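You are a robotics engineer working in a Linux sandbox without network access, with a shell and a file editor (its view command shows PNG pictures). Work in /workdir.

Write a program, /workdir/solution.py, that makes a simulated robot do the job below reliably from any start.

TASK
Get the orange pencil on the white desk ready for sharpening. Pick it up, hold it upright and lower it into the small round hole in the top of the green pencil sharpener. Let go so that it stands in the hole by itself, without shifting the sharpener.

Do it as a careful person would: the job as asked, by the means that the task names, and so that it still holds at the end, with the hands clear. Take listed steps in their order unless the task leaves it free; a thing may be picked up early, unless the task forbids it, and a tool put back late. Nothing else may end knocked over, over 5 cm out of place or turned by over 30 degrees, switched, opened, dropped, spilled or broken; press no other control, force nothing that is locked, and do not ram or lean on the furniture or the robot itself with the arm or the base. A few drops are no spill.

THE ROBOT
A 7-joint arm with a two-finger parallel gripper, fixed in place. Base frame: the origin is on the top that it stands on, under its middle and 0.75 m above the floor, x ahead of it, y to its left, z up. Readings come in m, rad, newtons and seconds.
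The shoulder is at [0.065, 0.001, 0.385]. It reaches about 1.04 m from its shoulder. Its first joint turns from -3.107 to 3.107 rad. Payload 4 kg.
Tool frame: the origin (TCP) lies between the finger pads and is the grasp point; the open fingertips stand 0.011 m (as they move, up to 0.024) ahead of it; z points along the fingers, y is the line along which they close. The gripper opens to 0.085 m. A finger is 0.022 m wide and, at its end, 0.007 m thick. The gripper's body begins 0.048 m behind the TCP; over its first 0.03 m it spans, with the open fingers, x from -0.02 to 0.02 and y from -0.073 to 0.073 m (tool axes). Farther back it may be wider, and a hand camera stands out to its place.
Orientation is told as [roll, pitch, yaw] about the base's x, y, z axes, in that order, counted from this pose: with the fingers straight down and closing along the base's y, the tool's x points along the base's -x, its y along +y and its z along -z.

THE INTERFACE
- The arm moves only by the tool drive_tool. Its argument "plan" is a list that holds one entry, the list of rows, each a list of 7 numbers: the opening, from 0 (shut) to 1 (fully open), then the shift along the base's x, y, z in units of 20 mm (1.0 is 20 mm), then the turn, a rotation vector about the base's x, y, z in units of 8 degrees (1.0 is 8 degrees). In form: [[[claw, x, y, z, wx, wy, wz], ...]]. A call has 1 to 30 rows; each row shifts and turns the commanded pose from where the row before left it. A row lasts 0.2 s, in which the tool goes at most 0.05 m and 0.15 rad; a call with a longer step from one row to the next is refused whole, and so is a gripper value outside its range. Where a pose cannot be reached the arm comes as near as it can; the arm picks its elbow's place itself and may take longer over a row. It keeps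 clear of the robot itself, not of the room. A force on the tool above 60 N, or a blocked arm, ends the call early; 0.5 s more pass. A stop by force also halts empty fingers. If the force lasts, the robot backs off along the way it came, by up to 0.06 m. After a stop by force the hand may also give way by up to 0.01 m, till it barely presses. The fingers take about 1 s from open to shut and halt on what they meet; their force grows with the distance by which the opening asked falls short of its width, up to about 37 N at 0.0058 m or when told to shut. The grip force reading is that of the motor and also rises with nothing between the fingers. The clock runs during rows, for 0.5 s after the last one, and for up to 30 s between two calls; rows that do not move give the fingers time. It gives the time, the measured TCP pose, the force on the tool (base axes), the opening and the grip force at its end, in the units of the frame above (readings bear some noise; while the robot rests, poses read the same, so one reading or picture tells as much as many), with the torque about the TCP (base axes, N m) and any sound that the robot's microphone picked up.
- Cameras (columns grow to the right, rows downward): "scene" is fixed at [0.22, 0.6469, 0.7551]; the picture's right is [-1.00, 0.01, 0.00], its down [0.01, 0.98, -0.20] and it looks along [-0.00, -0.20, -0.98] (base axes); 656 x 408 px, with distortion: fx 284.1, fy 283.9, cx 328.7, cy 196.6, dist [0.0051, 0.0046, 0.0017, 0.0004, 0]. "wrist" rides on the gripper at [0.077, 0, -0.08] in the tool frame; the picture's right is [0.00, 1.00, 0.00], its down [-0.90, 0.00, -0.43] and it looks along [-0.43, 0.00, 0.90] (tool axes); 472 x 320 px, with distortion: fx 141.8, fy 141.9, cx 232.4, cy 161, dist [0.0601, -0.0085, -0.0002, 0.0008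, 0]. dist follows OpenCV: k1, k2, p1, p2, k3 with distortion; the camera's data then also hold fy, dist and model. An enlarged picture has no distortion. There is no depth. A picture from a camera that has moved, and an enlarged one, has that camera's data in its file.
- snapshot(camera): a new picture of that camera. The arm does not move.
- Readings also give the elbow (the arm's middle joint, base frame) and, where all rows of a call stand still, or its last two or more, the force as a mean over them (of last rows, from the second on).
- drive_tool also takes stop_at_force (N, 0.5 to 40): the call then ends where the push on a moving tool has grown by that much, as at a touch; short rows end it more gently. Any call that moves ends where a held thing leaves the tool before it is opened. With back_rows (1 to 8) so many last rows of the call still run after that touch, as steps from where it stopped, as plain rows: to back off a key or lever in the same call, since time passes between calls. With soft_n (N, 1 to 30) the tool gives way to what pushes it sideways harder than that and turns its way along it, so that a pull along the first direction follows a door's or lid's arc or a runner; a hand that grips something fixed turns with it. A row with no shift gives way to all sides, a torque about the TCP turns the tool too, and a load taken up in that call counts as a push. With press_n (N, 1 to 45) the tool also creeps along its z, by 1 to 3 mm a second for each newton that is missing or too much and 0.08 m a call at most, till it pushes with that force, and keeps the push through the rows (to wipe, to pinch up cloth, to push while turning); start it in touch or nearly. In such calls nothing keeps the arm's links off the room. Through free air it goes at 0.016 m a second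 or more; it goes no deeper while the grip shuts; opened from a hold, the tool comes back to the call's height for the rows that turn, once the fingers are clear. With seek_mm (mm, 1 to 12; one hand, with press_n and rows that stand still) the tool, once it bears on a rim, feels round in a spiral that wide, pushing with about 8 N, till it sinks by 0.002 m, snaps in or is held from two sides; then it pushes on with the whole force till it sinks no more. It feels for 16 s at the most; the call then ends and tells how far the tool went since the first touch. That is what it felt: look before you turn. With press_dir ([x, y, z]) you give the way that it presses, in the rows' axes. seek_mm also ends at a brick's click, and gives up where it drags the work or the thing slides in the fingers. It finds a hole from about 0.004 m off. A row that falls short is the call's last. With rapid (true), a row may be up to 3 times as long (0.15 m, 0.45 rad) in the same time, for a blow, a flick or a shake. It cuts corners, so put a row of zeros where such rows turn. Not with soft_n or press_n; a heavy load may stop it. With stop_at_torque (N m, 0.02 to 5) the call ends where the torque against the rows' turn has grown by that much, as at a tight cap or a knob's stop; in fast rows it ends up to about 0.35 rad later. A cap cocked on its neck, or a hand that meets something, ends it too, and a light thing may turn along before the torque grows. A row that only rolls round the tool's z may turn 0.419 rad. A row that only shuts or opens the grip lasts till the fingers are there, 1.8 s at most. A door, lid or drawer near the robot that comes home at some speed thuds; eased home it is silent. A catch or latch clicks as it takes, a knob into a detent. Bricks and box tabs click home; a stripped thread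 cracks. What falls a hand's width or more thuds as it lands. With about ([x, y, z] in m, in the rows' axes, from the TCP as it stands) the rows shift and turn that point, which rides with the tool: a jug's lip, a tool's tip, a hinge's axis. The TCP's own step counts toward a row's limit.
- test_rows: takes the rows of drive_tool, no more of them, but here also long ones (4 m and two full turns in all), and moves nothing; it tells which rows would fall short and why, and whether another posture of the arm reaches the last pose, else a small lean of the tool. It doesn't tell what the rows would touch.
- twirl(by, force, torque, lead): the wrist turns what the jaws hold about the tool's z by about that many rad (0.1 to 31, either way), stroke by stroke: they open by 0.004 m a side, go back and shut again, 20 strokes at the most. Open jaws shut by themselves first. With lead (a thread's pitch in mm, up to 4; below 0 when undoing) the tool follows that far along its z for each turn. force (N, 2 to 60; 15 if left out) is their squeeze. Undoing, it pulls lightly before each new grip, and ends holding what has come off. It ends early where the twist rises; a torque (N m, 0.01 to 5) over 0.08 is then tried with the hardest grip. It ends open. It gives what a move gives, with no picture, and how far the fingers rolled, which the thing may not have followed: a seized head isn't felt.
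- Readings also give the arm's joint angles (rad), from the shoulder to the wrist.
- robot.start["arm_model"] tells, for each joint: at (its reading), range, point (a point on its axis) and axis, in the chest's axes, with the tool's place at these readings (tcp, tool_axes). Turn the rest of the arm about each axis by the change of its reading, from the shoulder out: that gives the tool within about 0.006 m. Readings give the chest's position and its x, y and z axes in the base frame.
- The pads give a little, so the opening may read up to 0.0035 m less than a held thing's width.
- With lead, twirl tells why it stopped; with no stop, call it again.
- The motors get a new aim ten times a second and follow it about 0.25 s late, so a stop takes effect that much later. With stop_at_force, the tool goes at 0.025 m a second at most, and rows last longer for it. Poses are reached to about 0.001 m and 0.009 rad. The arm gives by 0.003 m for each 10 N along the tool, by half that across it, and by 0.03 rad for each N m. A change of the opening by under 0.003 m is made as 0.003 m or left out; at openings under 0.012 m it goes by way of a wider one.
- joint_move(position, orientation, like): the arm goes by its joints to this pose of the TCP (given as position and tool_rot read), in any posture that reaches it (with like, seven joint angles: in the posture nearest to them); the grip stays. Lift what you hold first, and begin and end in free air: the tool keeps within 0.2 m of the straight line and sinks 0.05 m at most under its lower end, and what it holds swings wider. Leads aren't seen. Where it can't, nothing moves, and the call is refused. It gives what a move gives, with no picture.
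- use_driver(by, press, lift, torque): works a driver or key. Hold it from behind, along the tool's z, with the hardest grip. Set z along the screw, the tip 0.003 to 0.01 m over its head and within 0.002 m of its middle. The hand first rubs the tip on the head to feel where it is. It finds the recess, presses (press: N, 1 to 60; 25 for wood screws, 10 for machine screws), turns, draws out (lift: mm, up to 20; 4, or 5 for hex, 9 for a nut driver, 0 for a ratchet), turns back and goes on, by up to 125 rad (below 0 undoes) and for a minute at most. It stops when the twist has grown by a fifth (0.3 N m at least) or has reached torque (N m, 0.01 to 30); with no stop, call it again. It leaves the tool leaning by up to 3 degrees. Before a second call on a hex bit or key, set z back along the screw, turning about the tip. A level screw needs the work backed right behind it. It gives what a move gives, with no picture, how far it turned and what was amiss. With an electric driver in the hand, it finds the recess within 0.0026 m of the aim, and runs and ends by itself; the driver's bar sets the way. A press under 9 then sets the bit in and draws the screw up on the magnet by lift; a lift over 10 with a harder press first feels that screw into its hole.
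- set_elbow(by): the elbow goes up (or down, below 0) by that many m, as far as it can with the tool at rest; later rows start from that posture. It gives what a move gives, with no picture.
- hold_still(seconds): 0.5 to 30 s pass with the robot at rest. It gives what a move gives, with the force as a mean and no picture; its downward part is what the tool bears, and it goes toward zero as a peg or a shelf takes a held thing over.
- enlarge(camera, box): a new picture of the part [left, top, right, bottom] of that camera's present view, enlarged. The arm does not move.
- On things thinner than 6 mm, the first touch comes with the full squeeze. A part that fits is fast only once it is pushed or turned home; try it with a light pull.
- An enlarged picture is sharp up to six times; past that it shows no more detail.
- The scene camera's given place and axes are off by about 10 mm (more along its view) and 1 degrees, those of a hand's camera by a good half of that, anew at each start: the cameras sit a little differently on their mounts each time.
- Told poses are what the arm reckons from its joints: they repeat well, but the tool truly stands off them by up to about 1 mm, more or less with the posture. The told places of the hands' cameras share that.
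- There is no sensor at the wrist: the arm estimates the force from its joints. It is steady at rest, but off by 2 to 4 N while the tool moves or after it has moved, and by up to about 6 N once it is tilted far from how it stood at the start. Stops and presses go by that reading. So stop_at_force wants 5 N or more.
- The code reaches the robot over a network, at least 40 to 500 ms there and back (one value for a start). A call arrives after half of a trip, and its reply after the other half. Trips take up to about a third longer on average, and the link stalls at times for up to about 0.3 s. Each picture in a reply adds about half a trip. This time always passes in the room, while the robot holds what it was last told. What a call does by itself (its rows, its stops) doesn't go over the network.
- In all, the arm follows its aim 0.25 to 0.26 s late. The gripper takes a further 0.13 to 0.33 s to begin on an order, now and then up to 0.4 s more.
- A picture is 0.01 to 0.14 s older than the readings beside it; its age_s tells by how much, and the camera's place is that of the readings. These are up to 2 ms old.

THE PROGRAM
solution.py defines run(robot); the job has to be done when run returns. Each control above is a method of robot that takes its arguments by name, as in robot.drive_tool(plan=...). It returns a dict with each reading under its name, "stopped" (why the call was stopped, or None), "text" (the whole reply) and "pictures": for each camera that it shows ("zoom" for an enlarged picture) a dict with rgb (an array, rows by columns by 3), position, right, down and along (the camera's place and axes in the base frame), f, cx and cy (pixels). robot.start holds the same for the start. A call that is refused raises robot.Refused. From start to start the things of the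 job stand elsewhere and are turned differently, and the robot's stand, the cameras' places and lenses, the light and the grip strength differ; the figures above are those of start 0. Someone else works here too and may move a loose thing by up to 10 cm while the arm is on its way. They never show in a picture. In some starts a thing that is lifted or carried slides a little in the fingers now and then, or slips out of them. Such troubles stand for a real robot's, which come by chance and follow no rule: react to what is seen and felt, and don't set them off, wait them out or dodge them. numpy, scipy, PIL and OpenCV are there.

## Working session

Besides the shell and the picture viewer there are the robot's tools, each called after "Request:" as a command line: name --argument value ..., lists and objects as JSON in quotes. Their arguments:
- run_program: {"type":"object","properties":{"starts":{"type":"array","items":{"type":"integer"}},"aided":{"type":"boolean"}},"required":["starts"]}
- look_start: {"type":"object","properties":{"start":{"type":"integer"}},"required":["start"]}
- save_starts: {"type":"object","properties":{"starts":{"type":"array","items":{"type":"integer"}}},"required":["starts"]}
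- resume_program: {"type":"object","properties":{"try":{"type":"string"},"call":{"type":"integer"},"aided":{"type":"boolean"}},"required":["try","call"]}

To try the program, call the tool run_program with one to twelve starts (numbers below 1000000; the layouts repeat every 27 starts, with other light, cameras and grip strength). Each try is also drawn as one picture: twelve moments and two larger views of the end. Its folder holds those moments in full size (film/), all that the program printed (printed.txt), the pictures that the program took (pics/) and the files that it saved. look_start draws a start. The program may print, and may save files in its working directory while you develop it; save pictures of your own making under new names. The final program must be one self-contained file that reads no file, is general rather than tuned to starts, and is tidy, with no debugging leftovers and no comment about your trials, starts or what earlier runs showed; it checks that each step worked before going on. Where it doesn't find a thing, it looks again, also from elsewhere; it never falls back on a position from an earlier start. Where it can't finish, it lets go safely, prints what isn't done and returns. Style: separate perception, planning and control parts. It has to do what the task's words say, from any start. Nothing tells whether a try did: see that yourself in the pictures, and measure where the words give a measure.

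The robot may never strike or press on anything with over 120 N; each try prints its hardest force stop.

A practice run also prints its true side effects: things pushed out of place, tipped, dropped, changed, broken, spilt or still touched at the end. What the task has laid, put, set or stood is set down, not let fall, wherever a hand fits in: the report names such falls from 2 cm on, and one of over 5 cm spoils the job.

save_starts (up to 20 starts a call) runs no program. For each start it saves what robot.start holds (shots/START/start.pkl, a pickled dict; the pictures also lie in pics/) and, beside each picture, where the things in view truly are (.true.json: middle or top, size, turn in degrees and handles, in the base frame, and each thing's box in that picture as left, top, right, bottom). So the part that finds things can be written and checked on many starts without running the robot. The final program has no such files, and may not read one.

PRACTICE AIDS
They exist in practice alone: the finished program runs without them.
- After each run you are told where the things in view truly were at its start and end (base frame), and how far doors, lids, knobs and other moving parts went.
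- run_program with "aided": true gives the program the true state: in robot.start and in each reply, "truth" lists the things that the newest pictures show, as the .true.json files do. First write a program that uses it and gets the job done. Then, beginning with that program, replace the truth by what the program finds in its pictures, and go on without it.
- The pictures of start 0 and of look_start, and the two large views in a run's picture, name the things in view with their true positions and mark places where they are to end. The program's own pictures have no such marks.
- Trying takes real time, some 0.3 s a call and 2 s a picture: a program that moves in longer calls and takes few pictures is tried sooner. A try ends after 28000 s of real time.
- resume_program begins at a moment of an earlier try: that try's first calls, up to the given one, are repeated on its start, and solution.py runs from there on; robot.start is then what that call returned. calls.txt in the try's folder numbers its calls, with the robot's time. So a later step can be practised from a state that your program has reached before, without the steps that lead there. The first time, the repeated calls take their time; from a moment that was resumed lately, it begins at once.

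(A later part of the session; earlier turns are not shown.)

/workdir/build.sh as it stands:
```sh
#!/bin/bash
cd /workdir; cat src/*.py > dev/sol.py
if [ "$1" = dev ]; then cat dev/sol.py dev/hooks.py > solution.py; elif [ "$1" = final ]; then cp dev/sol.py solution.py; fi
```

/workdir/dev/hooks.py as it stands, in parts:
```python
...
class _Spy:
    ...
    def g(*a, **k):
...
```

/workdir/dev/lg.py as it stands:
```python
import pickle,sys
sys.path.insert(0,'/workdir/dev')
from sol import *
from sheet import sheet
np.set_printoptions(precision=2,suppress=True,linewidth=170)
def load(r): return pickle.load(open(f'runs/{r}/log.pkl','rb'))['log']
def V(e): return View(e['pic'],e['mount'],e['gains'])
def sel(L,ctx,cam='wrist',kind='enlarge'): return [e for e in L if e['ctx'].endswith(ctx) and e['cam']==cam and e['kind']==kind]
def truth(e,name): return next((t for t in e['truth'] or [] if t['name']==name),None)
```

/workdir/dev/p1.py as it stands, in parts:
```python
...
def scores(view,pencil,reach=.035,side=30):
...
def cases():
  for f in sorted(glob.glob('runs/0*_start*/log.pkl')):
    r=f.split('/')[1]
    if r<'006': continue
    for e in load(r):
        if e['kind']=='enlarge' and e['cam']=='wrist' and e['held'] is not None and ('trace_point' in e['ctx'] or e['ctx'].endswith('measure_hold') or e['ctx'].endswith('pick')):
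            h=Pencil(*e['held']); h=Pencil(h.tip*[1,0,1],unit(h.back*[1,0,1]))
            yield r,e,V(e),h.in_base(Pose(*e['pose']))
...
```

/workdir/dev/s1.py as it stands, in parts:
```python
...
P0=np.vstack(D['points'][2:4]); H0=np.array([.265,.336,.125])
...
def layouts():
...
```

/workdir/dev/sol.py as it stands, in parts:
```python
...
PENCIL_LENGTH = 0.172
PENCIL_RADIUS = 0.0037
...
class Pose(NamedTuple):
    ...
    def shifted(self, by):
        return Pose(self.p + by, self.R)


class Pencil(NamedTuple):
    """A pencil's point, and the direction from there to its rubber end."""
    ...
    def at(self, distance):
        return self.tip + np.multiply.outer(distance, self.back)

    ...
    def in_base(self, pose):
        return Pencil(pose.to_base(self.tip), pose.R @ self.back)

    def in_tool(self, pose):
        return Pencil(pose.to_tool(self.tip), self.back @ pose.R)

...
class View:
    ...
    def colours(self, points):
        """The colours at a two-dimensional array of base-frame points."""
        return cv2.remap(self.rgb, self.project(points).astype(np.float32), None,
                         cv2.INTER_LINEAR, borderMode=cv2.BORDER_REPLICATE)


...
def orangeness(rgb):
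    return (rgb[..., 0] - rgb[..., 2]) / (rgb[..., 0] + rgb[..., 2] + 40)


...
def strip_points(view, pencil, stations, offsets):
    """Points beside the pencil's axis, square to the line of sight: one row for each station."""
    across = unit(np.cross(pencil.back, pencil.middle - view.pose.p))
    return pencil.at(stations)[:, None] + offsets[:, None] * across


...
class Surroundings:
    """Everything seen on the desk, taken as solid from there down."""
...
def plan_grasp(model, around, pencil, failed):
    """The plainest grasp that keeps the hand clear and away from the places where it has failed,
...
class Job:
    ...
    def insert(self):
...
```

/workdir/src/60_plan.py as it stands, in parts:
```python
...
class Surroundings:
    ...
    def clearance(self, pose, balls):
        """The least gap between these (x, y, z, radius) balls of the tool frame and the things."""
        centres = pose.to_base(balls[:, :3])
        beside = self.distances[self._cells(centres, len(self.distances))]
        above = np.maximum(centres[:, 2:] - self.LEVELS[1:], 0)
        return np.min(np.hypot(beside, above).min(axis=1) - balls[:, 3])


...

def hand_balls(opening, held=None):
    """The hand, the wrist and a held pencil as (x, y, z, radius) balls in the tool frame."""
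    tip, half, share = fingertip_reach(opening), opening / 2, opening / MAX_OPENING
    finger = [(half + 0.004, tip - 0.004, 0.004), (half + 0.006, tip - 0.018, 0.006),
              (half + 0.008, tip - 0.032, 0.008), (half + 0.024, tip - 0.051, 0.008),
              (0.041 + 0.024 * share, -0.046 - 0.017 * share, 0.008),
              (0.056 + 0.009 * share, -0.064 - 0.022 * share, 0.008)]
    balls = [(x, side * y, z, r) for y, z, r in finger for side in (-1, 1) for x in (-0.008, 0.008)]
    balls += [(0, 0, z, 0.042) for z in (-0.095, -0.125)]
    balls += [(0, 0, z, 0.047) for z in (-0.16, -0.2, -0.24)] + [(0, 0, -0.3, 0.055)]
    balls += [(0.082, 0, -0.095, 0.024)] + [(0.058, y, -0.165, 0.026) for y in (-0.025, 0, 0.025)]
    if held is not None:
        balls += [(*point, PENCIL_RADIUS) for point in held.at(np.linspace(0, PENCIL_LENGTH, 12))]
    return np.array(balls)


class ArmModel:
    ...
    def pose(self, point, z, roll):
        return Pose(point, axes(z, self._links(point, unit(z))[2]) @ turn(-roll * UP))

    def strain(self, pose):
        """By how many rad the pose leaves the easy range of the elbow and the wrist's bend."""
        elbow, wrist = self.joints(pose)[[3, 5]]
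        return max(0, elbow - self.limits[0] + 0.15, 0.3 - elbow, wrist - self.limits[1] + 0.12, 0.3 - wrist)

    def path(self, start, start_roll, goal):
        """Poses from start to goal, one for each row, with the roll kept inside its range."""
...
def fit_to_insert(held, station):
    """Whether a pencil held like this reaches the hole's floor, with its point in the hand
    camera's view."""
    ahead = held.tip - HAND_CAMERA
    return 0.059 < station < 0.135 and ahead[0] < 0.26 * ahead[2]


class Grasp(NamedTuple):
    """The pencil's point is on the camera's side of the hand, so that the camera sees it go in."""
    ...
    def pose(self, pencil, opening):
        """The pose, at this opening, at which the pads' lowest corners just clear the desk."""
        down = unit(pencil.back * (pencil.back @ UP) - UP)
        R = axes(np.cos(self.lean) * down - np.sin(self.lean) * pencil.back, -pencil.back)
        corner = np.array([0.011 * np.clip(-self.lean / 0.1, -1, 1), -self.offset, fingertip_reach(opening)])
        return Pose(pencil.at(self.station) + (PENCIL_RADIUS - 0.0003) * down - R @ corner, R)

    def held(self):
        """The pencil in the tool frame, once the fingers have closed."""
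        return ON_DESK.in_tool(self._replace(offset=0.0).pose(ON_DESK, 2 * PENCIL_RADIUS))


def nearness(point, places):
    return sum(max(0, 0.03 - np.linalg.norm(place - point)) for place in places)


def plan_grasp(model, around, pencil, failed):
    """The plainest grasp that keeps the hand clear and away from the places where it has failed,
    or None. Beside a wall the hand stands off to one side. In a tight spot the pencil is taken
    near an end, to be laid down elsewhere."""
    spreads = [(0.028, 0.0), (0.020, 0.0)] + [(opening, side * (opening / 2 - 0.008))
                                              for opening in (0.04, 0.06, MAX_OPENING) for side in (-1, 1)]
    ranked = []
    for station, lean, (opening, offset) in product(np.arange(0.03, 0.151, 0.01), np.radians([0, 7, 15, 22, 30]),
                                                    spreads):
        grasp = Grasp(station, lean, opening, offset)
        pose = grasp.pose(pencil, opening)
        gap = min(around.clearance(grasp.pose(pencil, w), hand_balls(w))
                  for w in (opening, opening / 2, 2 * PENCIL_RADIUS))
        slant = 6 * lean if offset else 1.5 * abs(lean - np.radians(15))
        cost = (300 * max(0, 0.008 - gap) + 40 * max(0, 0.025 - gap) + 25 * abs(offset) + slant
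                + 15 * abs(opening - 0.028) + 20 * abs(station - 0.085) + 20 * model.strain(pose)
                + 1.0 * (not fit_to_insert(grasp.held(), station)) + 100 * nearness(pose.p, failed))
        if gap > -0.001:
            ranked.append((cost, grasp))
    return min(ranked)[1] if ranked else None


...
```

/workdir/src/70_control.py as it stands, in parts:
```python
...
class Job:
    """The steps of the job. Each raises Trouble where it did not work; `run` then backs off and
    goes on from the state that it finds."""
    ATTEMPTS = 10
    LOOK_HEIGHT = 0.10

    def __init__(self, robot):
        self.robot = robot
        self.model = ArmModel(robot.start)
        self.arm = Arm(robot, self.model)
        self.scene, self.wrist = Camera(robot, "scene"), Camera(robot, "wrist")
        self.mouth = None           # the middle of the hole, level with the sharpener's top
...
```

View /workdir/dev/o.png

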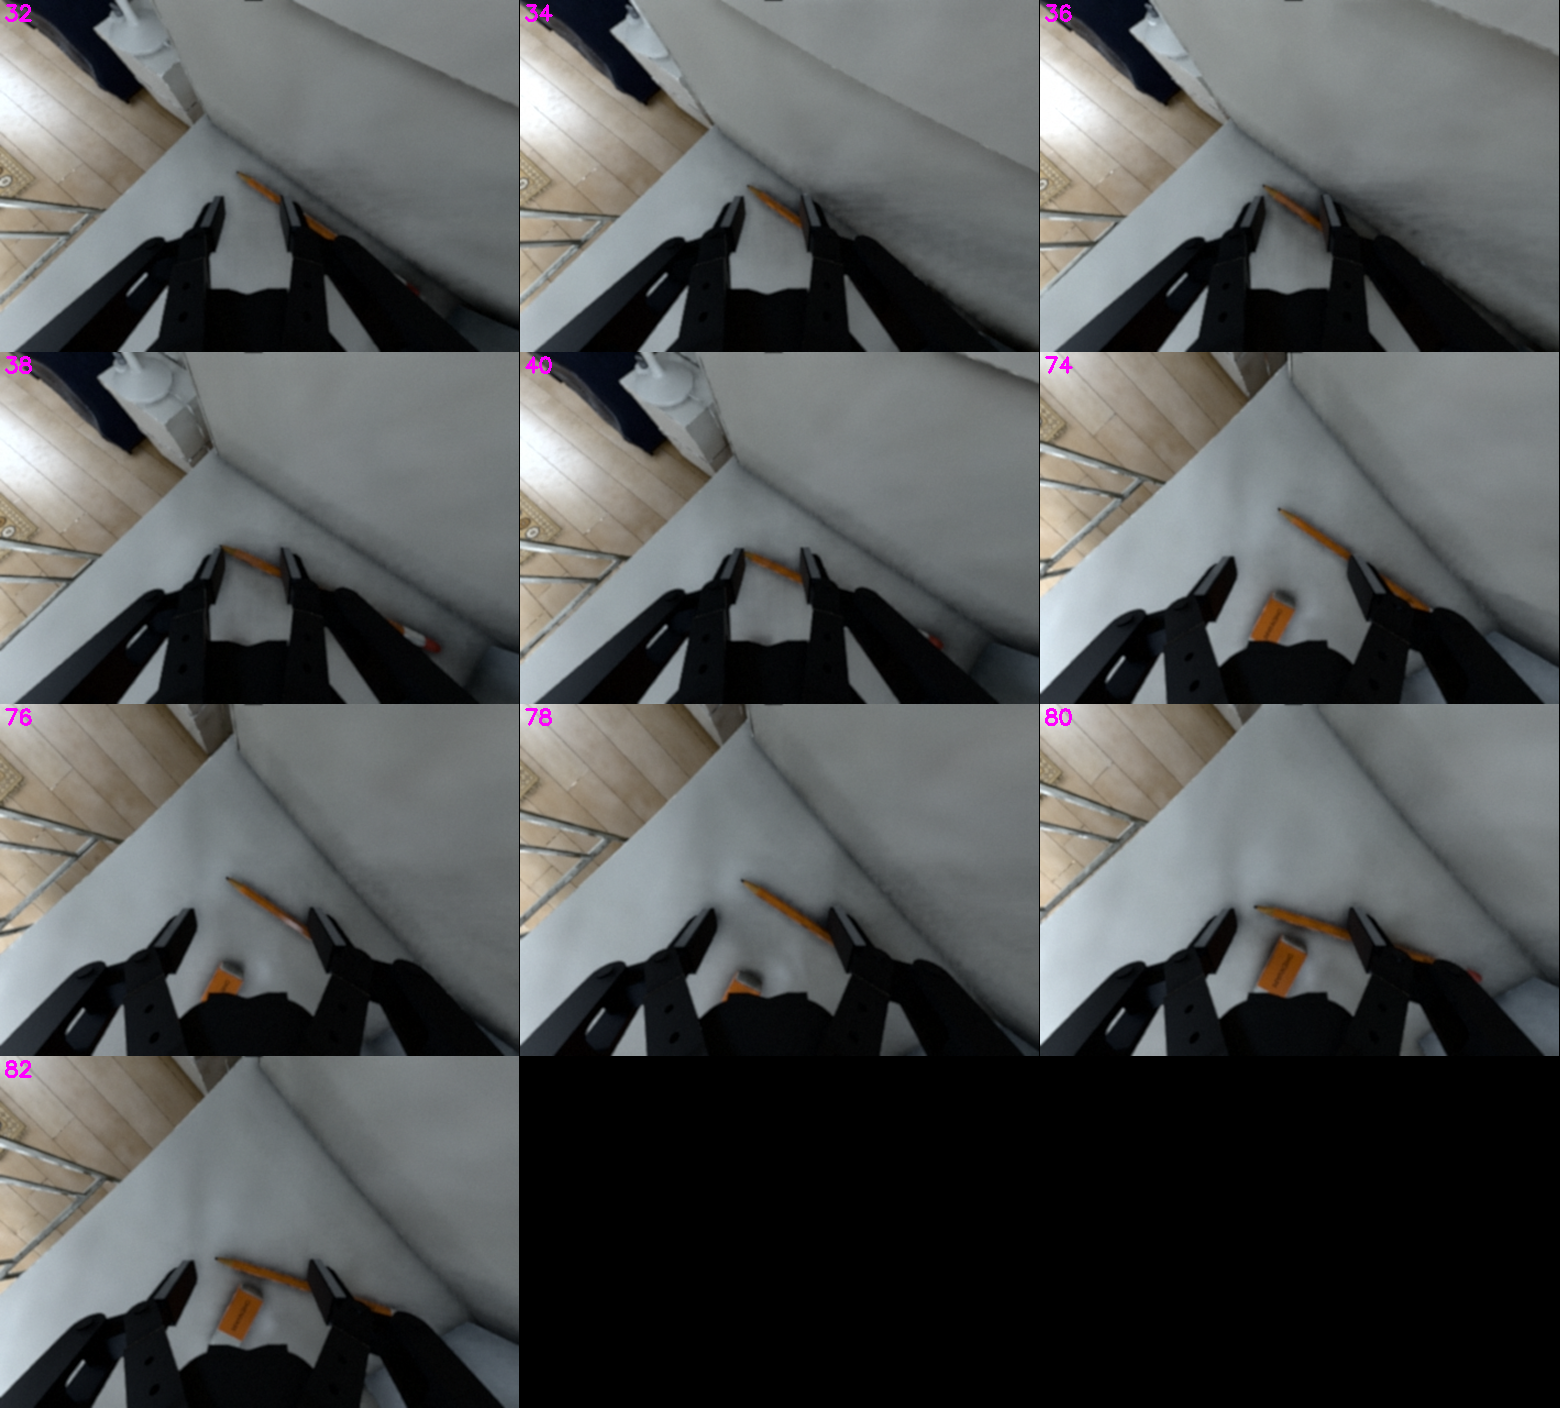

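```bash
cd /workdir && python3 - <<'E'
p='src/60_plan.py'; s=open(p).read()
old=s[s.index("        slant = 6 * lean if offset"):s.index("    return min(ranked)[1] if ranked else None")]
new='''        if gap < -0.001:
            continue
        cost = (300 * max(0, 0.008 - gap) + 40 * max(0, 0.025 - gap) + 15 * abs(opening - 0.028)
                + 20 * abs(station - 0.085) + 20 * model.strain(pose) + 100 * nearness(pose.p, failed)
                + 1.0 * (not fit_to_insert(grasp.held(), station)))
        if offset:
            swept = min(around.clearance(pose, pencil_balls(pencil.in_tool(pose.shifted(share * offset * pose.R[:, 1]))))
                        for share in (-0.5, -1.0))
            cost += 25 * abs(offset) + 6 * lean + 200 * max(0, 0.003 - swept)
        else:
            cost += 1.5 * abs(lean - np.radians(15))
        ranked.append((cost, grasp))
'''
s=s.replace(old,new)
old="""    if held is not None:
        balls += [(*point, PENCIL_RADIUS) for point in held.at(np.linspace(0, PENCIL_LENGTH, 12))]
    return np.array(balls)
"""
new="""    return np.array(balls) if held is None else np.vstack([balls, pencil_balls(held)])
"""
assert old in s; s=s.replace(old,new)
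old="def hand_balls(opening, held=None):"
new='''def pencil_balls(pencil):
    return np.array([(*point, PENCIL_RADIUS) for point in pencil.at(np.linspace(0, PENCIL_LENGTH, 16))])


'''+old
s=s.replace(old,new)
open(p,'w').write(s)
E
./build.sh; cat dev/p1.py | head -30; python3 - <<'E'
import sys; sys.path.insert(0,'dev')
from lg import *
# direction check of swept pencil
pen=Pencil(np.array([.3,.6,.0037]),np.array([1.,0,0])); g=Grasp(.08,0,.085,.0345); pose=g.pose(pen,.085)
print('tool y of pencil',pen.in_tool(pose).tip, [pen.in_tool(pose.shifted(sh*g.offset*pose.R[:,1])).tip for sh in(-.5,-1)])
L=load('013_start60'); e=L[47]; v=V(e); G=Pencil(*e['held']).in_base(Pose(*e['pose']))
st=np.arange(-.006,.024,.001)
for off in (-.002,-.001,0,.001):
    P=strip_points(v,G,st,np.array([off])); c=v.colours(P)[:,0]
    print(off); print(c.T.round().astype(int)); print(orangeness(c))
E
```

```text
from lg import *
import glob
def scores(view,pencil,reach=.035,side=30):
    step = 0.0002
    stations = np.arange(-reach - LEAD_LENGTH, reach + PAINT_FROM + 0.01, step)
    points = strip_points(view, pencil, stations, np.arange(-side, side+1) * step)
    rgb = cv2.blur(view.colours(points), (3, 1))
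    count = round(2 * reach / step)
    def over(image, first, last, combine=np.mean):
        windows = np.lib.stride_tricks.sliding_window_view(image, round((last - first) / step), axis=0)
        return combine(windows, axis=-1)[round((LEAD_LENGTH + first) / step):][:count]
    red = rgb[..., 0] + 10
    tint = rgb[..., 1:] / red[..., None]
    lead = 1 - over(red, -0.0016, 0) / over(red, 0, 0.0016)
    paint = np.linalg.norm(over(tint, PAINT_FROM - 0.004, PAINT_FROM) - over(tint, PAINT_FROM, PAINT_FROM + 0.004),axis=-1)
    wood = over(orangeness(rgb) * view.shows(points), 0.002, PAINT_FROM-.001, np.min)
    wood2 = over(orangeness(rgb) * view.shows(points), 0.002, PAINT_FROM+.004, np.min)
    wt=over(tint,.003,.012); ws=over(tint,.003,.012,np.std).sum(-1)
    leadcol=over(orangeness(rgb),-.0022,-.0006); dark=over(red,-.0022,-.0006)/over(red,.003,.012)
    return dict(lead=lead,paint=paint,wood=wood,wood2=wood2,g=wt[...,0],b=wt[...,1],ws=ws,leadcol=leadcol,dark=dark),points[round(LEAD_LENGTH/step):][:count]
def cases():
  for f in sorted(glob.glob('runs/0*_start*/log.pkl')):
    r=f.split('/')[1]
    if r<'006': continue
    for e in load(r):
        if e['kind']=='enlarge' and e['cam']=='wrist' and e['held'] is not None and ('trace_point' in e['ctx'] or e['ctx'].endswith('measure_hold') or e['ctx'].endswith('pick')):
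            h=Pencil(*e['held']); h=Pencil(h.tip*[1,0,1],unit(h.back*[1,0,1]))
            yield r,e,V(e),h.in_base(Pose(*e['pose']))
if __name__=='__main__':
  T=[];ims=[]
tool y of pencil [ 0.08 -0.03  0.01] [array([ 0.08, -0.02,  0.01]), array([0.08, 0.  , 0.01])]
-0.002
[[240 240 239 188 236 175 114 100  89  88  93  95  95  94  95  92  93  92  96  95 103 104 102 102 101  99  97 101  97  93]
 [241 250 251 192 247 181 110  86  74  72  76  79  79  75  74  69  70  71  75  70  61  58  59  56  58  55  53  55  54  48]
 [247 263 263 196 261 189 114  74  59  54  58  62  56  53  50  44  44  45  47  43  34  28  26  23  23  20  16  18  13  11]]
[-0.01 -0.04 -0.04 -0.02 -0.05 -0.04 -0.    0.12  0.16  0.19  0.18  0.17  0.2   0.22  0.25  0.28  0.28  0.27  0.27  0.29  0.39  0.44  0.45  0.48  0.48  0.5   0.53  0.52
  0.56  0.57]
-0.001
[[237 241 241 236  69  68  64  91  90  88  91  89  91  89  89  90  90  90  88  89 107 115 116 117 114 114 114 117 112 118]
 [241 249 254 245  65  65  54  73  69  67  71  71  71  67  66  67  67  63  64  64  69  70  71  72  67  69  66  70  66  73]
 [248 257 268 250  63  61  44  48  45  42  44  44  44  38  36  38  37  34  32  32  34  39  40  40  35  33  34  38  33  40]]
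[-0.02 -0.03 -0.05 -0.03  0.03  0.04  0.13  0.24  0.26  0.27  0.26  0.26  0.27  0.3   0.32  0.31  0.32  0.34  0.35  0.36  0.4   0.39  0.39  0.39  0.42  0.43  0.43  0.41
  0.43  0.39]
0
[[213 180 196 241  51  49  59  89  93  87  88  87  93  89  90  93  89  92  88  89 108 114 115 114 117 119 116 117 118 120]
 [214 180 199 254  44  42  45  69  71  68  68  69  71  67  68  71  63  70  64  65  70  70  69  67  70  70  68  69  71  75]
 [211 179 198 266  37  34  35  47  52  47  43  42  44  38  37  41  32  38  31  29  39  38  39  37  39  37  35  36  36  40]]
[ 0.    0.   -0.01 -0.04  0.11  0.12  0.18  0.24  0.22  0.23  0.26  0.27  0.28  0.3   0.32  0.3   0.36  0.32  0.36  0.38  0.37  0.4   0.4   0.4   0.4   0.42  0.42  0.42
  0.43  0.4 ]
0.001
[[188 188 188 193 192 194 189 175 130 107  96  93  97  94  96  96  96  90  91  95 111 119 120 118 118 119 121 117 119 120]
 [181 184 186 189 189 193 187 176 122  98  80  74  78  75  75  73  73  67  66  68  71  74  74  72  74  73  74  70  72  76]
 [176 179 182 186 186 190 186 175 116  89  64  55  56  51  50  48  44  37  34  35  38  44  45  43  44  45  45  40  42  46]]
[0.03 0.02 0.02 0.02 0.01 0.01 0.01 0.   0.05 0.08 0.16 0.2  0.22 0.23 0.25 0.26 0.29 0.32 0.35 0.35 0.39 0.37 0.36 0.37 0.37 0.37 0.37 0.39 0.38 0.36]
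```

```bash
cd /workdir && cat > dev/p3.py <<'E'
from p1 import *
def allcases():
    for r,e,v,G in cases():
        if r>='007' and 'trace_point' in e['ctx']: yield r,e,v,G
rows=[]
for r,e,v,G in allcases():
    S,P=scores(v,G,side=35)
    out=[]
    for dark in (.65,.78):
        sc=(S['lead']-2*S['ws'])*((S['dark']<dark)&(S['wood']>.17)&(S['paint']>.04))
        k=np.unravel_index(sc.argmax(),sc.shape); d=np.linalg.norm(P-P[k],axis=-1)
        out+=[sc.max(),sc[d>.003].max(),1000*np.linalg.norm(P[k]-G.tip),S['dark'][k]]
    rows.append((r,e['n'],np.array(out)))
A=np.array([x[2] for x in rows]); print(len(A)); print(np.percentile(A,[0,2,10,50,98,100],axis=0))
for r,n,o in rows:
    if o[4]<.36 or o[5]>.08 or o[6]>6: print(r,n,o)
E
cd dev && sed -i "s#glob.glob('runs#glob.glob('runs#" p1.py && cd .. && python3 dev/p3.py
```

```text
125
[[ 0.    0.    0.    0.14  0.    0.    0.    0.14]
 [ 0.48  0.    0.2   0.17  0.48  0.    0.2   0.17]
 [ 0.6   0.    0.4   0.21  0.6   0.    0.4   0.21]
 [ 0.67  0.    1.61  0.26  0.67  0.13  1.61  0.26]
 [ 0.78  0.31  5.73  0.55  0.78  0.31  5.73  0.55]
 [ 0.79  0.34 35.69  1.01  0.79  0.34 35.69  1.01]]
007_start0 75 [0.71 0.   2.24 0.29 0.71 0.21 2.24 0.29]
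007_start0 83 [0.65 0.04 1.65 0.39 0.65 0.15 1.65 0.39]
007_start2 128 [0.73 0.27 2.8  0.25 0.73 0.27 2.8  0.25]
007_start2 132 [0.68 0.34 2.67 0.27 0.68 0.34 2.67 0.27]
007_start3 123 [ 0.71 -0.    0.45  0.29  0.71  0.18  0.45  0.29]
007_start3 127 [ 0.74 -0.    0.28  0.36  0.74  0.15  0.28  0.36]
007_start6 81 [ 0.65 -0.    6.28  0.28  0.65  0.19  6.28  0.28]
007_start6 130 [ 0.65 -0.    2.86  0.27  0.65  0.13  2.86  0.27]
007_start6 143 [ 0.7  -0.    0.    0.22  0.7   0.21  0.    0.22]
008_start11 164 [ 0.61 -0.    2.67  0.29  0.61  0.14  2.67  0.29]
008_start11 178 [ 0.58 -0.    0.4   0.3   0.58  0.12  0.4   0.3 ]
008_start15 87 [ 0.68 -0.    1.65  0.24  0.68  0.12  1.65  0.24]
008_start15 99 [ 0.73 -0.    0.28  0.17  0.73  0.11  0.28  0.17]
008_start20 115 [ 0.61 -0.    0.2   0.3   0.61  0.13  0.2   0.3 ]
008_start20 119 [0.67 0.24 0.2  0.24 0.67 0.24 0.2  0.24]
008_start24 76 [0.69 0.23 1.08 0.21 0.69 0.23 1.08 0.21]
008_start24 80 [0.75 0.19 0.4  0.16 0.75 0.21 0.4  0.16]
008_start8 72 [0.65 0.27 1.34 0.34 0.65 0.27 1.34 0.34]
008_start8 76 [0.68 0.19 0.4  0.36 0.68 0.19 0.4  0.36]
008_start8 80 [0.69 0.15 1.02 0.35 0.69 0.17 1.02 0.35]
008_start8 84 [0.69 0.11 0.8  0.29 0.69 0.17 0.8  0.29]
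011_start11 240 [ 0.6  -0.    3.03  0.28  0.6   0.11  3.03  0.28]
011_start11 244 [0.5  0.28 0.57 0.39 0.5  0.28 0.57 0.39]
011_start12 92 [ 0.62 -0.    1.41  0.25  0.62  0.17  1.41  0.25]
011_start16 71 [0.72 0.12 1.9  0.23 0.72 0.18 1.9  0.23]
011_start16 155 [ 0.64 -0.    1.17  0.25  0.64  0.19  1.17  0.25]
011_start16 159 [ 0.71 -0.    0.2   0.2   0.71  0.22  0.2   0.2 ]
011_start18 94 [ 0.45 -0.   31.21  0.53  0.45  0.26 31.21  0.53]
011_start18 156 [ 0.77 -0.    2.41  0.24  0.77  0.22  2.41  0.24]
011_start18 160 [0.76 0.2  3.03 0.22 0.76 0.2  3.03 0.22]
012_start28 69 [ 0.62 -0.    2.21  0.29  0.62  0.09  2.21  0.29]
012_start28 81 [ 0.66 -0.    0.82  0.32  0.66  0.17  0.82  0.32]
012_start28 85 [ 0.69 -0.    0.72  0.26  0.69  0.24  0.72  0.26]
012_start28 93 [0.69 0.28 0.6  0.27 0.69 0.28 0.6  0.27]
012_start28 97 [0.67 0.13 0.89 0.34 0.67 0.13 0.89 0.34]
012_start31 79 [ 0.71 -0.    2.09  0.23  0.71  0.15  2.09  0.23]
012_start32 85 [0.56 0.06 2.34 0.54 0.56 0.19 2.34 0.54]
012_start34 72 [0.71 0.31 2.01 0.23 0.71 0.31 2.01 0.23]
012_start34 84 [0.7  0.06 1.13 0.26 0.7  0.09 1.13 0.26]
012_start34 88 [0.67 0.32 0.45 0.29 0.67 0.32 0.45 0.29]
012_start36 79 [ 0.64 -0.    1.41  0.26  0.64  0.22  1.41  0.26]
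012_start36 83 [0.65 0.29 1.8  0.29 0.65 0.29 1.8  0.29]
012_start37 106 [0.64 0.27 0.45 0.24 0.64 0.27 0.45 0.24]
012_start37 110 [0.57 0.2  0.4  0.27 0.57 0.2  0.4  0.27]
012_start40 73 [ 0.65 -0.    3.86  0.27  0.65  0.09  3.86  0.27]
012_start40 85 [ 0.67 -0.    1.22  0.23  0.67  0.15  1.22  0.23]
012_start40 89 [ 0.73 -0.    1.6   0.2   0.73  0.12  1.6   0.2 ]
012_start41 86 [ 0.69 -0.    0.63  0.24  0.69  0.19  0.63  0.24]
012_start41 90 [ 0.72 -0.    1.34  0.19  0.72  0.18  1.34  0.19]
012_start41 94 [ 0.7  -0.    0.6   0.2   0.7   0.13  0.6   0.2 ]
012_start44 82 [0.73 0.28 0.57 0.3  0.73 0.28 0.57 0.3 ]
012_start46 103 [ 0.65 -0.    0.2   0.26  0.65  0.15  0.2   0.26]
012_start48 98 [ 0.68 -0.    1.02  0.23  0.68  0.11  1.02  0.23]
012_start48 102 [ 0.7  -0.    0.82  0.2   0.7   0.17  0.82  0.2 ]
013_start23 142 [0.66 0.23 2.97 0.23 0.66 0.24 2.97 0.23]
013_start23 161 [0.75 0.16 1.61 0.14 0.75 0.23 1.61 0.14]
013_start25 92 [ 0.74 -0.    0.72  0.2   0.74  0.23  0.72  0.2 ]
013_start25 96 [0.76 0.   0.6  0.15 0.76 0.23 0.6  0.15]
013_start26 103 [ 0.72 -0.    0.57  0.23  0.72  0.09  0.57  0.23]
013_start26 107 [0.68 0.33 1.26 0.21 0.68 0.33 1.26 0.21]
013_start54 83 [0.75 0.1  4.24 0.22 0.75 0.11 4.24 0.22]
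013_start54 87 [0.77 0.2  4.   0.26 0.77 0.2  4.   0.26]
013_start54 91 [0.76 0.19 4.04 0.28 0.76 0.19 4.04 0.28]
013_start54 95 [0.78 0.14 4.2  0.25 0.78 0.19 4.2  0.25]
013_start54 101 [0.68 0.18 3.6  0.29 0.68 0.18 3.6  0.29]
013_start54 111 [0.78 0.04 4.8  0.21 0.78 0.17 4.8  0.21]
013_start54 115 [0.79 0.19 5.   0.28 0.79 0.19 5.   0.28]
013_start54 119 [0.76 0.21 4.44 0.22 0.76 0.21 4.44 0.22]
013_start56 71 [ 0.59 -0.    3.62  0.31  0.59  0.1   3.62  0.31]
013_start56 89 [ 0.62 -0.    1.71  0.3   0.62  0.14  1.71  0.3 ]
013_start57 93 [ 0.7  -0.    1.22  0.24  0.7   0.14  1.22  0.24]
013_start57 148 [-0.   -0.   35.69  1.01 -0.   -0.   35.69  1.01]
013_start57 208 [0.74 0.   2.13 0.27 0.74 0.16 2.13 0.27]
013_start60 111 [ 0.25 -0.    0.82  0.65  0.25  0.13  0.82  0.65]
013_start60 171 [ 0.64 -0.    1.41  0.22  0.64  0.12  1.41  0.22]
014_start31 146 [0.66 0.2  0.4  0.22 0.66 0.2  0.4  0.22]
014_start31 150 [0.66 0.2  0.72 0.26 0.66 0.25 0.72 0.26]
```

```bash
cd /workdir && sed -i 's/    ATTEMPTS = 10/    ATTEMPTS = 12/' src/70_control.py && ./build.sh dev && python3 - <<'E'
import sys; sys.path.insert(0,'dev')
from s1 import *
Ls=layouts()
for s in (0,4,5,6,9,10,11,15,16,21,24,25):
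    T=Ls[s]; H=np.array(T['sharpener hole']['top']); H[2]=.125; c=np.array(T['pencil']['centre']); c[2]=.0037; a=np.radians(T['pencil']['yaw']); b=-np.array([np.cos(a),np.sin(a),0])
    ar=Surroundings(P0+H-H0,H); g=plan_grasp(model,ar,Pencil(c-.086*b,b),[]); print(s,g and np.array(g)*[1000,57.3,1000,1000])
E
```

```text
0 [120.  30.  28.   0.]
4 [ 60.   7.  60. -22.]
5 [130.  22.  28.   0.]
6 [50.   0.  85.  34.5]
9 [ 80.   0.  40. -12.]
10 [ 60.    7.   85.  -34.5]
11 [ 40.    0.   85.  -34.5]
15 [80.  0. 40. 12.]
16 [120.   0.  60.  22.]
21 [150.   0.  60. -22.]
24 [60.  0. 60. 22.]
25 [140.   0.  60.  22.]
```

Request:
run_program --starts '[33,64,58,75,78,59,63,65,69,70,79,81]' --aided true

```text
start 33: the program ran to its end; ended at 267 s after 179 calls; force stops 0; side effects: none; picture: runs/015_start33/film.png
truly, at the start (base frame, m): pencil middle [0.374, 0.687, 0.004], turned -55.0 degrees; sharpener hole top [0.265, 0.336, 0.085], turned 45.0 degrees; sharpener crank middle [0.223, 0.294, 0.122], turned to 0.0 degrees (shut 0.0, open 360.0); pencil sharpener middle [0.265, 0.336, 0.063], turned -135.0 degrees; shavings drawer middle [0.239, 0.362, 0.028], slid to 0.0 (shut 0.0, open 0.052); eraser middle [0.353, 0.566, 0.006], turned -115.0 degrees; banded card bundle middle [0.523, 0.525, 0.025], turned -143.0 degrees; banded card bundle middle [0.547, 0.493, 0.025], turned -143.0 degrees; banded card bundle middle [0.571, 0.461, 0.025], turned -143.0 degrees; card tray middle [0.573, 0.46, 0.025], turned -143.0 degrees; paper carton lid middle [0.583, 0.753, 0.342], turned -135.0 degrees; paper carton middle [0.583, 0.753, 0.258], turned -135.0 degrees; desk left drawer middle [0.411, 0.606, -0.079], slid to 0.0 (shut 0.0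, open 0.32); banded card bundle middle [0.596, 0.429, 0.025], turned -143.0 degrees
truly, at the end (base frame, m): pencil middle [0.264, 0.347, 0.17], turned -86.0 degrees; sharpener hole top [0.265, 0.336, 0.085], turned 45.0 degrees; sharpener crank middle [0.223, 0.294, 0.122], turned to -0.0 degrees (shut 0.0, open 360.0); pencil sharpener middle [0.265, 0.336, 0.063], turned -135.0 degrees; shavings drawer middle [0.239, 0.362, 0.028], slid to 0.0 (shut 0.0, open 0.052); eraser middle [0.353, 0.566, 0.006], turned -115.0 degrees
truly, parts that move: sharpener crank turns from 0 (shut) to 360 (open) degrees: 0 at the start, 0 to 0 on the way, -0 at the end; shavings drawer slides from 0 (shut) to 52 (open) mm: 0 at the start, 0 to 0 on the way, 0 at the end; desk left drawer slides from 0 (shut) to 320 (open) mm: 0 at the start, 0 to 0 on the way, 0 at the end; desk right drawer slides from 0 (shut) to 320 (open) mm: 0 at the start, 0 to 0 on the way, 0 at the end

































































































































































































































































































































































































































































































































































































































































































































































































































































































































































































































































































































































































































































































































































































































































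





















































































































































































































































































































































































































































































































































































































































































































































































































































































































































































































































































































SUMMARY None

start 64: the program ran to its end; ended at 138 s after 129 calls; force stops 0; side effects: none; picture: runs/015_start64/film.png
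truly, at the start (base frame, m): pencil middle [0.319, 0.661, 0.004], turned 136.0 degrees; sharpener hole top [0.194, 0.336, 0.085], turned 45.0 degrees; sharpener crank middle [0.153, 0.294, 0.122], turned to 0.0 degrees (shut 0.0, open 360.0); pencil sharpener middle [0.194, 0.336, 0.063], turned -135.0 degrees; shavings drawer middle [0.169, 0.362, 0.028], slid to 0.0 (shut 0.0, open 0.052); eraser middle [0.283, 0.566, 0.006], turned -115.0 degrees
truly, at the end (base frame, m): pencil middle [0.195, 0.341, 0.171], turned -99.0 degrees; sharpener hole top [0.194, 0.336, 0.085], turned 45.0 degrees; sharpener crank middle [0.153, 0.294, 0.122], turned to 0.0 degrees (shut 0.0, open 360.0); pencil sharpener middle [0.194, 0.336, 0.063], turned -135.0 degrees; shavings drawer middle [0.169, 0.362, 0.028], slid to 0.0 (shut 0.0, open 0.052); card tray middle [0.502, 0.46, 0.025], turned -143.0 degrees; banded card bundle middle [0.453, 0.525, 0.025], turned -143.0 degrees
truly, parts that move: sharpener crank turns from 0 (shut) to 360 (open) degrees: 0 at the start, 0 to 0 on the way, 0 at the end; shavings drawer slides from 0 (shut) to 52 (open) mm: 0 at the start, 0 to 0 on the way, 0 at the end


















































































































































































































































































































































































































































































































































































































































































































































































































































































































































































































































































































































































































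




































































































































































































































































































































































































































































































































































































































































































































































































































































































































































































































































































































































































































































































































































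SUMMARY None

start 58: the program ran to its end; ended at 196 s after 170 calls; force stops 0; side effects: none; picture: runs/015_start58/film.png
truly, at the start (base frame, m): pencil middle [0.4, 0.63, 0.004], turned 138.0 degrees; sharpener hole top [0.265, 0.336, 0.085], turned 45.0 degrees; sharpener crank middle [0.223, 0.294, 0.122], turned to 0.0 degrees (shut 0.0, open 360.0); pencil sharpener middle [0.265, 0.336, 0.063], turned -135.0 degrees; shavings drawer middle [0.239, 0.362, 0.028], slid to 0.0 (shut 0.0, open 0.052); banded card bundle middle [0.572, 0.461, 0.025], turned -143.0 degrees; banded card bundle middle [0.596, 0.429, 0.025], turned -143.0 degrees; banded card bundle middle [0.547, 0.493, 0.025], turned -143.0 degrees; card tray middle [0.573, 0.46, 0.025], turned -143.0 degrees; banded card bundle middle [0.523, 0.525, 0.025], turned -143.0 degrees; eraser middle [0.354, 0.566, 0.006], turned -115.0 degrees
truly, at the end (base frame, m): pencil middle [0.258, 0.337, 0.171], turned -15.0 degrees; sharpener hole top [0.265, 0.336, 0.085], turned 45.0 degrees; sharpener crank middle [0.223, 0.294, 0.122], turned to -0.0 degrees (shut 0.0, open 360.0); pencil sharpener middle [0.265, 0.336, 0.063], turned -135.0 degrees; shavings drawer middle [0.239, 0.362, 0.028], slid to 0.0 (shut 0.0, open 0.052); eraser middle [0.354, 0.566, 0.006], turned -115.0 degrees
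truly, parts that move: sharpener crank turns from 0 (shut) to 360 (open) degrees: 0 at the start, 0 to 0 on the way, -0 at the end; shavings drawer slides from 0 (shut) to 52 (open) mm: 0 at the start, 0 to 0 on the way, 0 at the end





















































































































































































































































































































































































































































































































































































































































































































































































































































































































































































































































































































































































































































































































































































































































































































































































































































































































































































































































































































































































































































































































































































































































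

































































































































































































































































































































SUMMARY None

start 75: the program ran to its end; ended at 142 s after 118 calls; force stops 0; side effects: none; picture: runs/015_start75/film.png
truly, at the start (base frame, m): pencil middle [0.379, 0.666, 0.004], turned 127.0 degrees; sharpener hole top [0.23, 0.371, 0.085], turned 45.0 degrees; paper floor lamp middle [0.481, -0.155, 0.105], turned -45.0 degrees; sharpener crank middle [0.188, 0.33, 0.122], turned to 0.0 degrees (shut 0.0, open 360.0); pencil sharpener middle [0.23, 0.371, 0.063], turned -135.0 degrees
truly, at the end (base frame, m): pencil middle [0.23, 0.366, 0.171], turned 83.0 degrees; sharpener hole top [0.23, 0.371, 0.085], turned 45.0 degrees; sharpener crank middle [0.188, 0.33, 0.122], turned to 0.0 degrees (shut 0.0, open 360.0); pencil sharpener middle [0.23, 0.371, 0.063], turned -135.0 degrees; shavings drawer middle [0.204, 0.397, 0.028], slid to 0.0 (shut 0.0, open 0.052); eraser middle [0.318, 0.601, 0.006], turned -115.0 degrees
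truly, parts that move: sharpener crank turns from 0 (shut) to 360 (open) degrees: 0 at the start, 0 to 0 on the way, 0 at the end; shavings drawer slides from 0 (shut) to 52 (open) mm: 0 at the start, 0 to 0 on the way, 0 at the end






















































































































































































































































































































































































































































































































































































































































































































































































































































































































































































































































































































































































































































































































































































































































































































































































































































































































































































































































































































































































































































































































































































































































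
































































































































































































































































































































SUMMARY None

start 78: the program ran to its end; ended at 291 s after 246 calls; force stops 0; side effects: none; picture: runs/015_start78/film.png
truly, at the start (base frame, m): pencil middle [0.368, 0.653, 0.004], turned -29.0 degrees; sharpener hole top [0.23, 0.371, 0.085], turned 45.0 degrees; sharpener crank middle [0.188, 0.33, 0.122], turned to 0.0 degrees (shut 0.0, open 360.0); pencil sharpener middle [0.23, 0.371, 0.063], turned -135.0 degrees; shavings drawer middle [0.204, 0.397, 0.028], slid to 0.0 (shut 0.0, open 0.052)
truly, at the end (base frame, m): pencil middle [0.239, 0.369, 0.17], turned 162.0 degrees; sharpener hole top [0.23, 0.371, 0.085], turned 45.0 degrees; sharpener crank middle [0.188, 0.33, 0.122], turned to 0.0 degrees (shut 0.0, open 360.0); pencil sharpener middle [0.23, 0.371, 0.063], turned -135.0 degrees; shavings drawer middle [0.204, 0.397, 0.028], slid to -0.0 (shut 0.0, open 0.052); eraser middle [0.318, 0.601, 0.006], turned -115.0 degrees
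truly, parts that move: sharpener crank turns from 0 (shut) to 360 (open) degrees: 0 at the start, 0 to 0 on the way, 0 at the end; shavings drawer slides from 0 (shut) to 52 (open) mm: 0 at the start, 0 to 0 on the way, -0 at the end





















































































































































































































































































































































































































































































































































































































































































































































































































































































































































































































































































































































































































































































































































































































































































































































































































































































































































































































































































































































































































































































































































































































































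

















































































































































































































































SUMMARY ['the hole did not show under the pencil', 'the hole did not show under the pencil']

start 59: the program ran to its end; ended at 194 s after 137 calls; force stops 0; side effects: none; picture: runs/015_start59/film.png
truly, at the start (base frame, m): pencil middle [0.381, 0.658, 0.004], turned 115.0 degrees; sharpener hole top [0.265, 0.336, 0.085], turned 45.0 degrees; sharpener crank middle [0.223, 0.294, 0.122], turned to 0.0 degrees (shut 0.0, open 360.0); pencil sharpener middle [0.265, 0.336, 0.063], turned -135.0 degrees; shavings drawer middle [0.239, 0.362, 0.028], slid to 0.0 (shut 0.0, open 0.052); eraser middle [0.353, 0.566, 0.006], turned -115.0 degrees
truly, at the end (base frame, m): pencil middle [0.255, 0.338, 0.17], turned -14.0 degrees; sharpener hole top [0.265, 0.336, 0.085], turned 45.0 degrees; sharpener crank middle [0.223, 0.294, 0.122], turned to -0.0 degrees (shut 0.0, open 360.0); pencil sharpener middle [0.265, 0.336, 0.063], turned -135.0 degrees; shavings drawer middle [0.239, 0.362, 0.028], slid to 0.0 (shut 0.0, open 0.052); eraser middle [0.353, 0.566, 0.006], turned -115.0 degrees
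truly, parts that move: sharpener crank turns from 0 (shut) to 360 (open) degrees: 0 at the start, 0 to 0 on the way, -0 at the end; shavings drawer slides from 0 (shut) to 52 (open) mm: 0 at the start, 0 to 0 on the way, 0 at the end





















































































































































































































































































































































































































































































































































































































































































































































































































































































































































































































































































































































































































































































































































































































































































































































































































































































































































































































































































































































































































































































































































































































































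




















































































































































































































































































SUMMARY ['stopped in row 5: the held thing left the too']

start 63: the program ran to its end; ended at 104 s after 107 calls; force stops 0; side effects: none; picture: runs/015_start63/film.png
truly, at the start (base frame, m): pencil middle [0.324, 0.682, 0.004], turned 140.0 degrees; sharpener hole top [0.23, 0.371, 0.085], turned 45.0 degrees; paper floor lamp middle [0.481, -0.155, 0.105], turned -45.0 degrees; sharpener crank middle [0.188, 0.33, 0.122], turned to 0.0 degrees (shut 0.0, open 360.0); banded card bundle middle [0.56, 0.465, 0.025], turned -143.0 degrees; book middle [0.839, -0.109, 0.412], turned -135.0 degrees; pencil sharpener middle [0.23, 0.371, 0.063], turned -135.0 degrees; banded card bundle middle [0.536, 0.497, 0.025], turned -143.0 degrees
truly, at the end (base frame, m): pencil middle [0.23, 0.365, 0.171], turned 94.0 degrees; sharpener hole top [0.23, 0.371, 0.085], turned 45.0 degrees; sharpener crank middle [0.188, 0.33, 0.122], turned to 0.0 degrees (shut 0.0, open 360.0); pencil sharpener middle [0.23, 0.371, 0.063], turned -135.0 degrees; shavings drawer middle [0.204, 0.397, 0.028], slid to 0.0 (shut 0.0, open 0.052); banded card bundle middle [0.56, 0.465, 0.025], turned -143.0 degrees; banded card bundle middle [0.536, 0.497, 0.025], turned -143.0 degrees; banded card bundle middle [0.512, 0.529, 0.025], turned -143.0 degrees; card tray middle [0.537, 0.495, 0.025], turned -143.0 degrees; banded card bundle middle [0.488, 0.561, 0.025], turned -143.0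 degrees; eraser middle [0.318, 0.601, 0.006], turned -115.0 degrees
truly, parts that move: sharpener crank turns from 0 (shut) to 360 (open) degrees: 0 at the start, 0 to 0 on the way, 0 at the end; shavings drawer slides from 0 (shut) to 52 (open) mm: 0 at the start, 0 to 0 on the way, 0 at the end; desk left drawer slides from 0 (shut) to 320 (open) mm: 0 at the start, 0 to 0 on the way, 0 at the end; desk right drawer slides from 0 (shut) to 320 (open) mm: 0 at the start, 0 to 0 on the way, 0 at the end






























































































































































































































































































































































































































































































































































































































































































































































































































































































































































































































































































































































































































































































































































































































































































































































































































































































































































































































































































































































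
























































































































































































































































































































































































































































































































































































































SUMMARY None

start 65: the program ran to its end; ended at 137 s after 124 calls; force stops 0; side effects: none; picture: runs/015_start65/film.png
truly, at the start (base frame, m): pencil middle [0.307, 0.676, 0.004], turned 154.0 degrees; sharpener hole top [0.194, 0.336, 0.085], turned 45.0 degrees; banded card bundle middle [0.525, 0.429, 0.025], turned -143.0 degrees; banded card bundle middle [0.501, 0.461, 0.025], turned -143.0 degrees; card tray middle [0.502, 0.46, 0.025], turned -143.0 degrees; sharpener crank middle [0.153, 0.294, 0.122], turned to 0.0 degrees (shut 0.0, open 360.0); banded card bundle middle [0.477, 0.493, 0.025], turned -143.0 degrees; pencil sharpener middle [0.194, 0.336, 0.063], turned -135.0 degrees; banded card bundle middle [0.453, 0.525, 0.025], turned -143.0 degrees
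truly, at the end (base frame, m): pencil middle [0.191, 0.327, 0.17], turned 66.0 degrees; sharpener hole top [0.194, 0.336, 0.085], turned 45.0 degrees; sharpener crank middle [0.154, 0.293, 0.122], turned to -2.0 degrees (shut 0.0, open 360.0); pencil sharpener middle [0.194, 0.336, 0.063], turned -135.0 degrees; shavings drawer middle [0.169, 0.362, 0.028], slid to 0.0 (shut 0.0, open 0.052)
truly, parts that move: sharpener crank turns from 0 (shut) to 360 (open) degrees: 0 at the start, -2 to 0 on the way, -2 at the end; shavings drawer slides from 0 (shut) to 52 (open) mm: 0 at the start, 0 to 0 on the way, 0 at the end; desk left drawer slides from 0 (shut) to 320 (open) mm: 0 at the start, 0 to 0 on the way, 0 at the end




























































































































































































































































































































































































































































































































































































































































































































































































































































































































































































































































































































































































































































































































































































































































































































































































































































































































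


























































































































































































































































































































































































































































































































































































































































































































































































































































SUMMARY None

start 69: the program ran to its end; ended at 159 s after 134 calls; force stops 0; side effects: none; picture: runs/015_start69/film.png
truly, at the start (base frame, m): pencil middle [0.298, 0.699, 0.004], turned -45.0 degrees; sharpener hole top [0.23, 0.371, 0.085], turned 45.0 degrees; sharpener crank middle [0.188, 0.33, 0.122], turned to 0.0 degrees (shut 0.0, open 360.0); pencil sharpener middle [0.23, 0.371, 0.063], turned -135.0 degrees; shavings drawer middle [0.204, 0.397, 0.028], slid to 0.0 (shut 0.0, open 0.052); eraser middle [0.318, 0.601, 0.006], turned -115.0 degrees; banded card bundle middle [0.488, 0.56, 0.025], turned -143.0 degrees; banded card bundle middle [0.512, 0.529, 0.025], turned -143.0 degrees; banded card bundle middle [0.536, 0.497, 0.025], turned -143.0 degrees; card tray middle [0.537, 0.495, 0.025], turned -143.0 degrees; banded card bundle middle [0.56, 0.465, 0.025], turned -143.0 degrees
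truly, at the end (base frame, m): pencil middle [0.228, 0.365, 0.171], turned 68.0 degrees; sharpener hole top [0.23, 0.371, 0.085], turned 45.0 degrees; sharpener crank middle [0.188, 0.33, 0.122], turned to 0.0 degrees (shut 0.0, open 360.0); pencil sharpener middle [0.23, 0.371, 0.063], turned -135.0 degrees; shavings drawer middle [0.204, 0.397, 0.028], slid to -0.0 (shut 0.0, open 0.052); banded card bundle middle [0.56, 0.465, 0.025], turned -143.0 degrees; banded card bundle middle [0.536, 0.497, 0.025], turned -143.0 degrees; banded card bundle middle [0.512, 0.529, 0.025], turned -143.0 degrees; card tray middle [0.537, 0.495, 0.025], turned -143.0 degrees; banded card bundle middle [0.488, 0.56, 0.025], turned -143.0 degrees
truly, parts that move: sharpener crank turns from 0 (shut) to 360 (open) degrees: 0 at the start, 0 to 0 on the way, 0 at the end; shavings drawer slides from 0 (shut) to 52 (open) mm: 0 at the start, 0 to 0 on the way, -0 at the end; desk left drawer slides from 0 (shut) to 320 (open) mm: 0 at the start, 0 to 0 on the way, 0 at the end; desk right drawer slides from 0 (shut) to 320 (open) mm: 0 at the start, 0 to 0 on the way, 0 at the end
























































































































































































































































































































































































































































































































































































































































































































































































































































































































































































































































































































































































































































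

























































































































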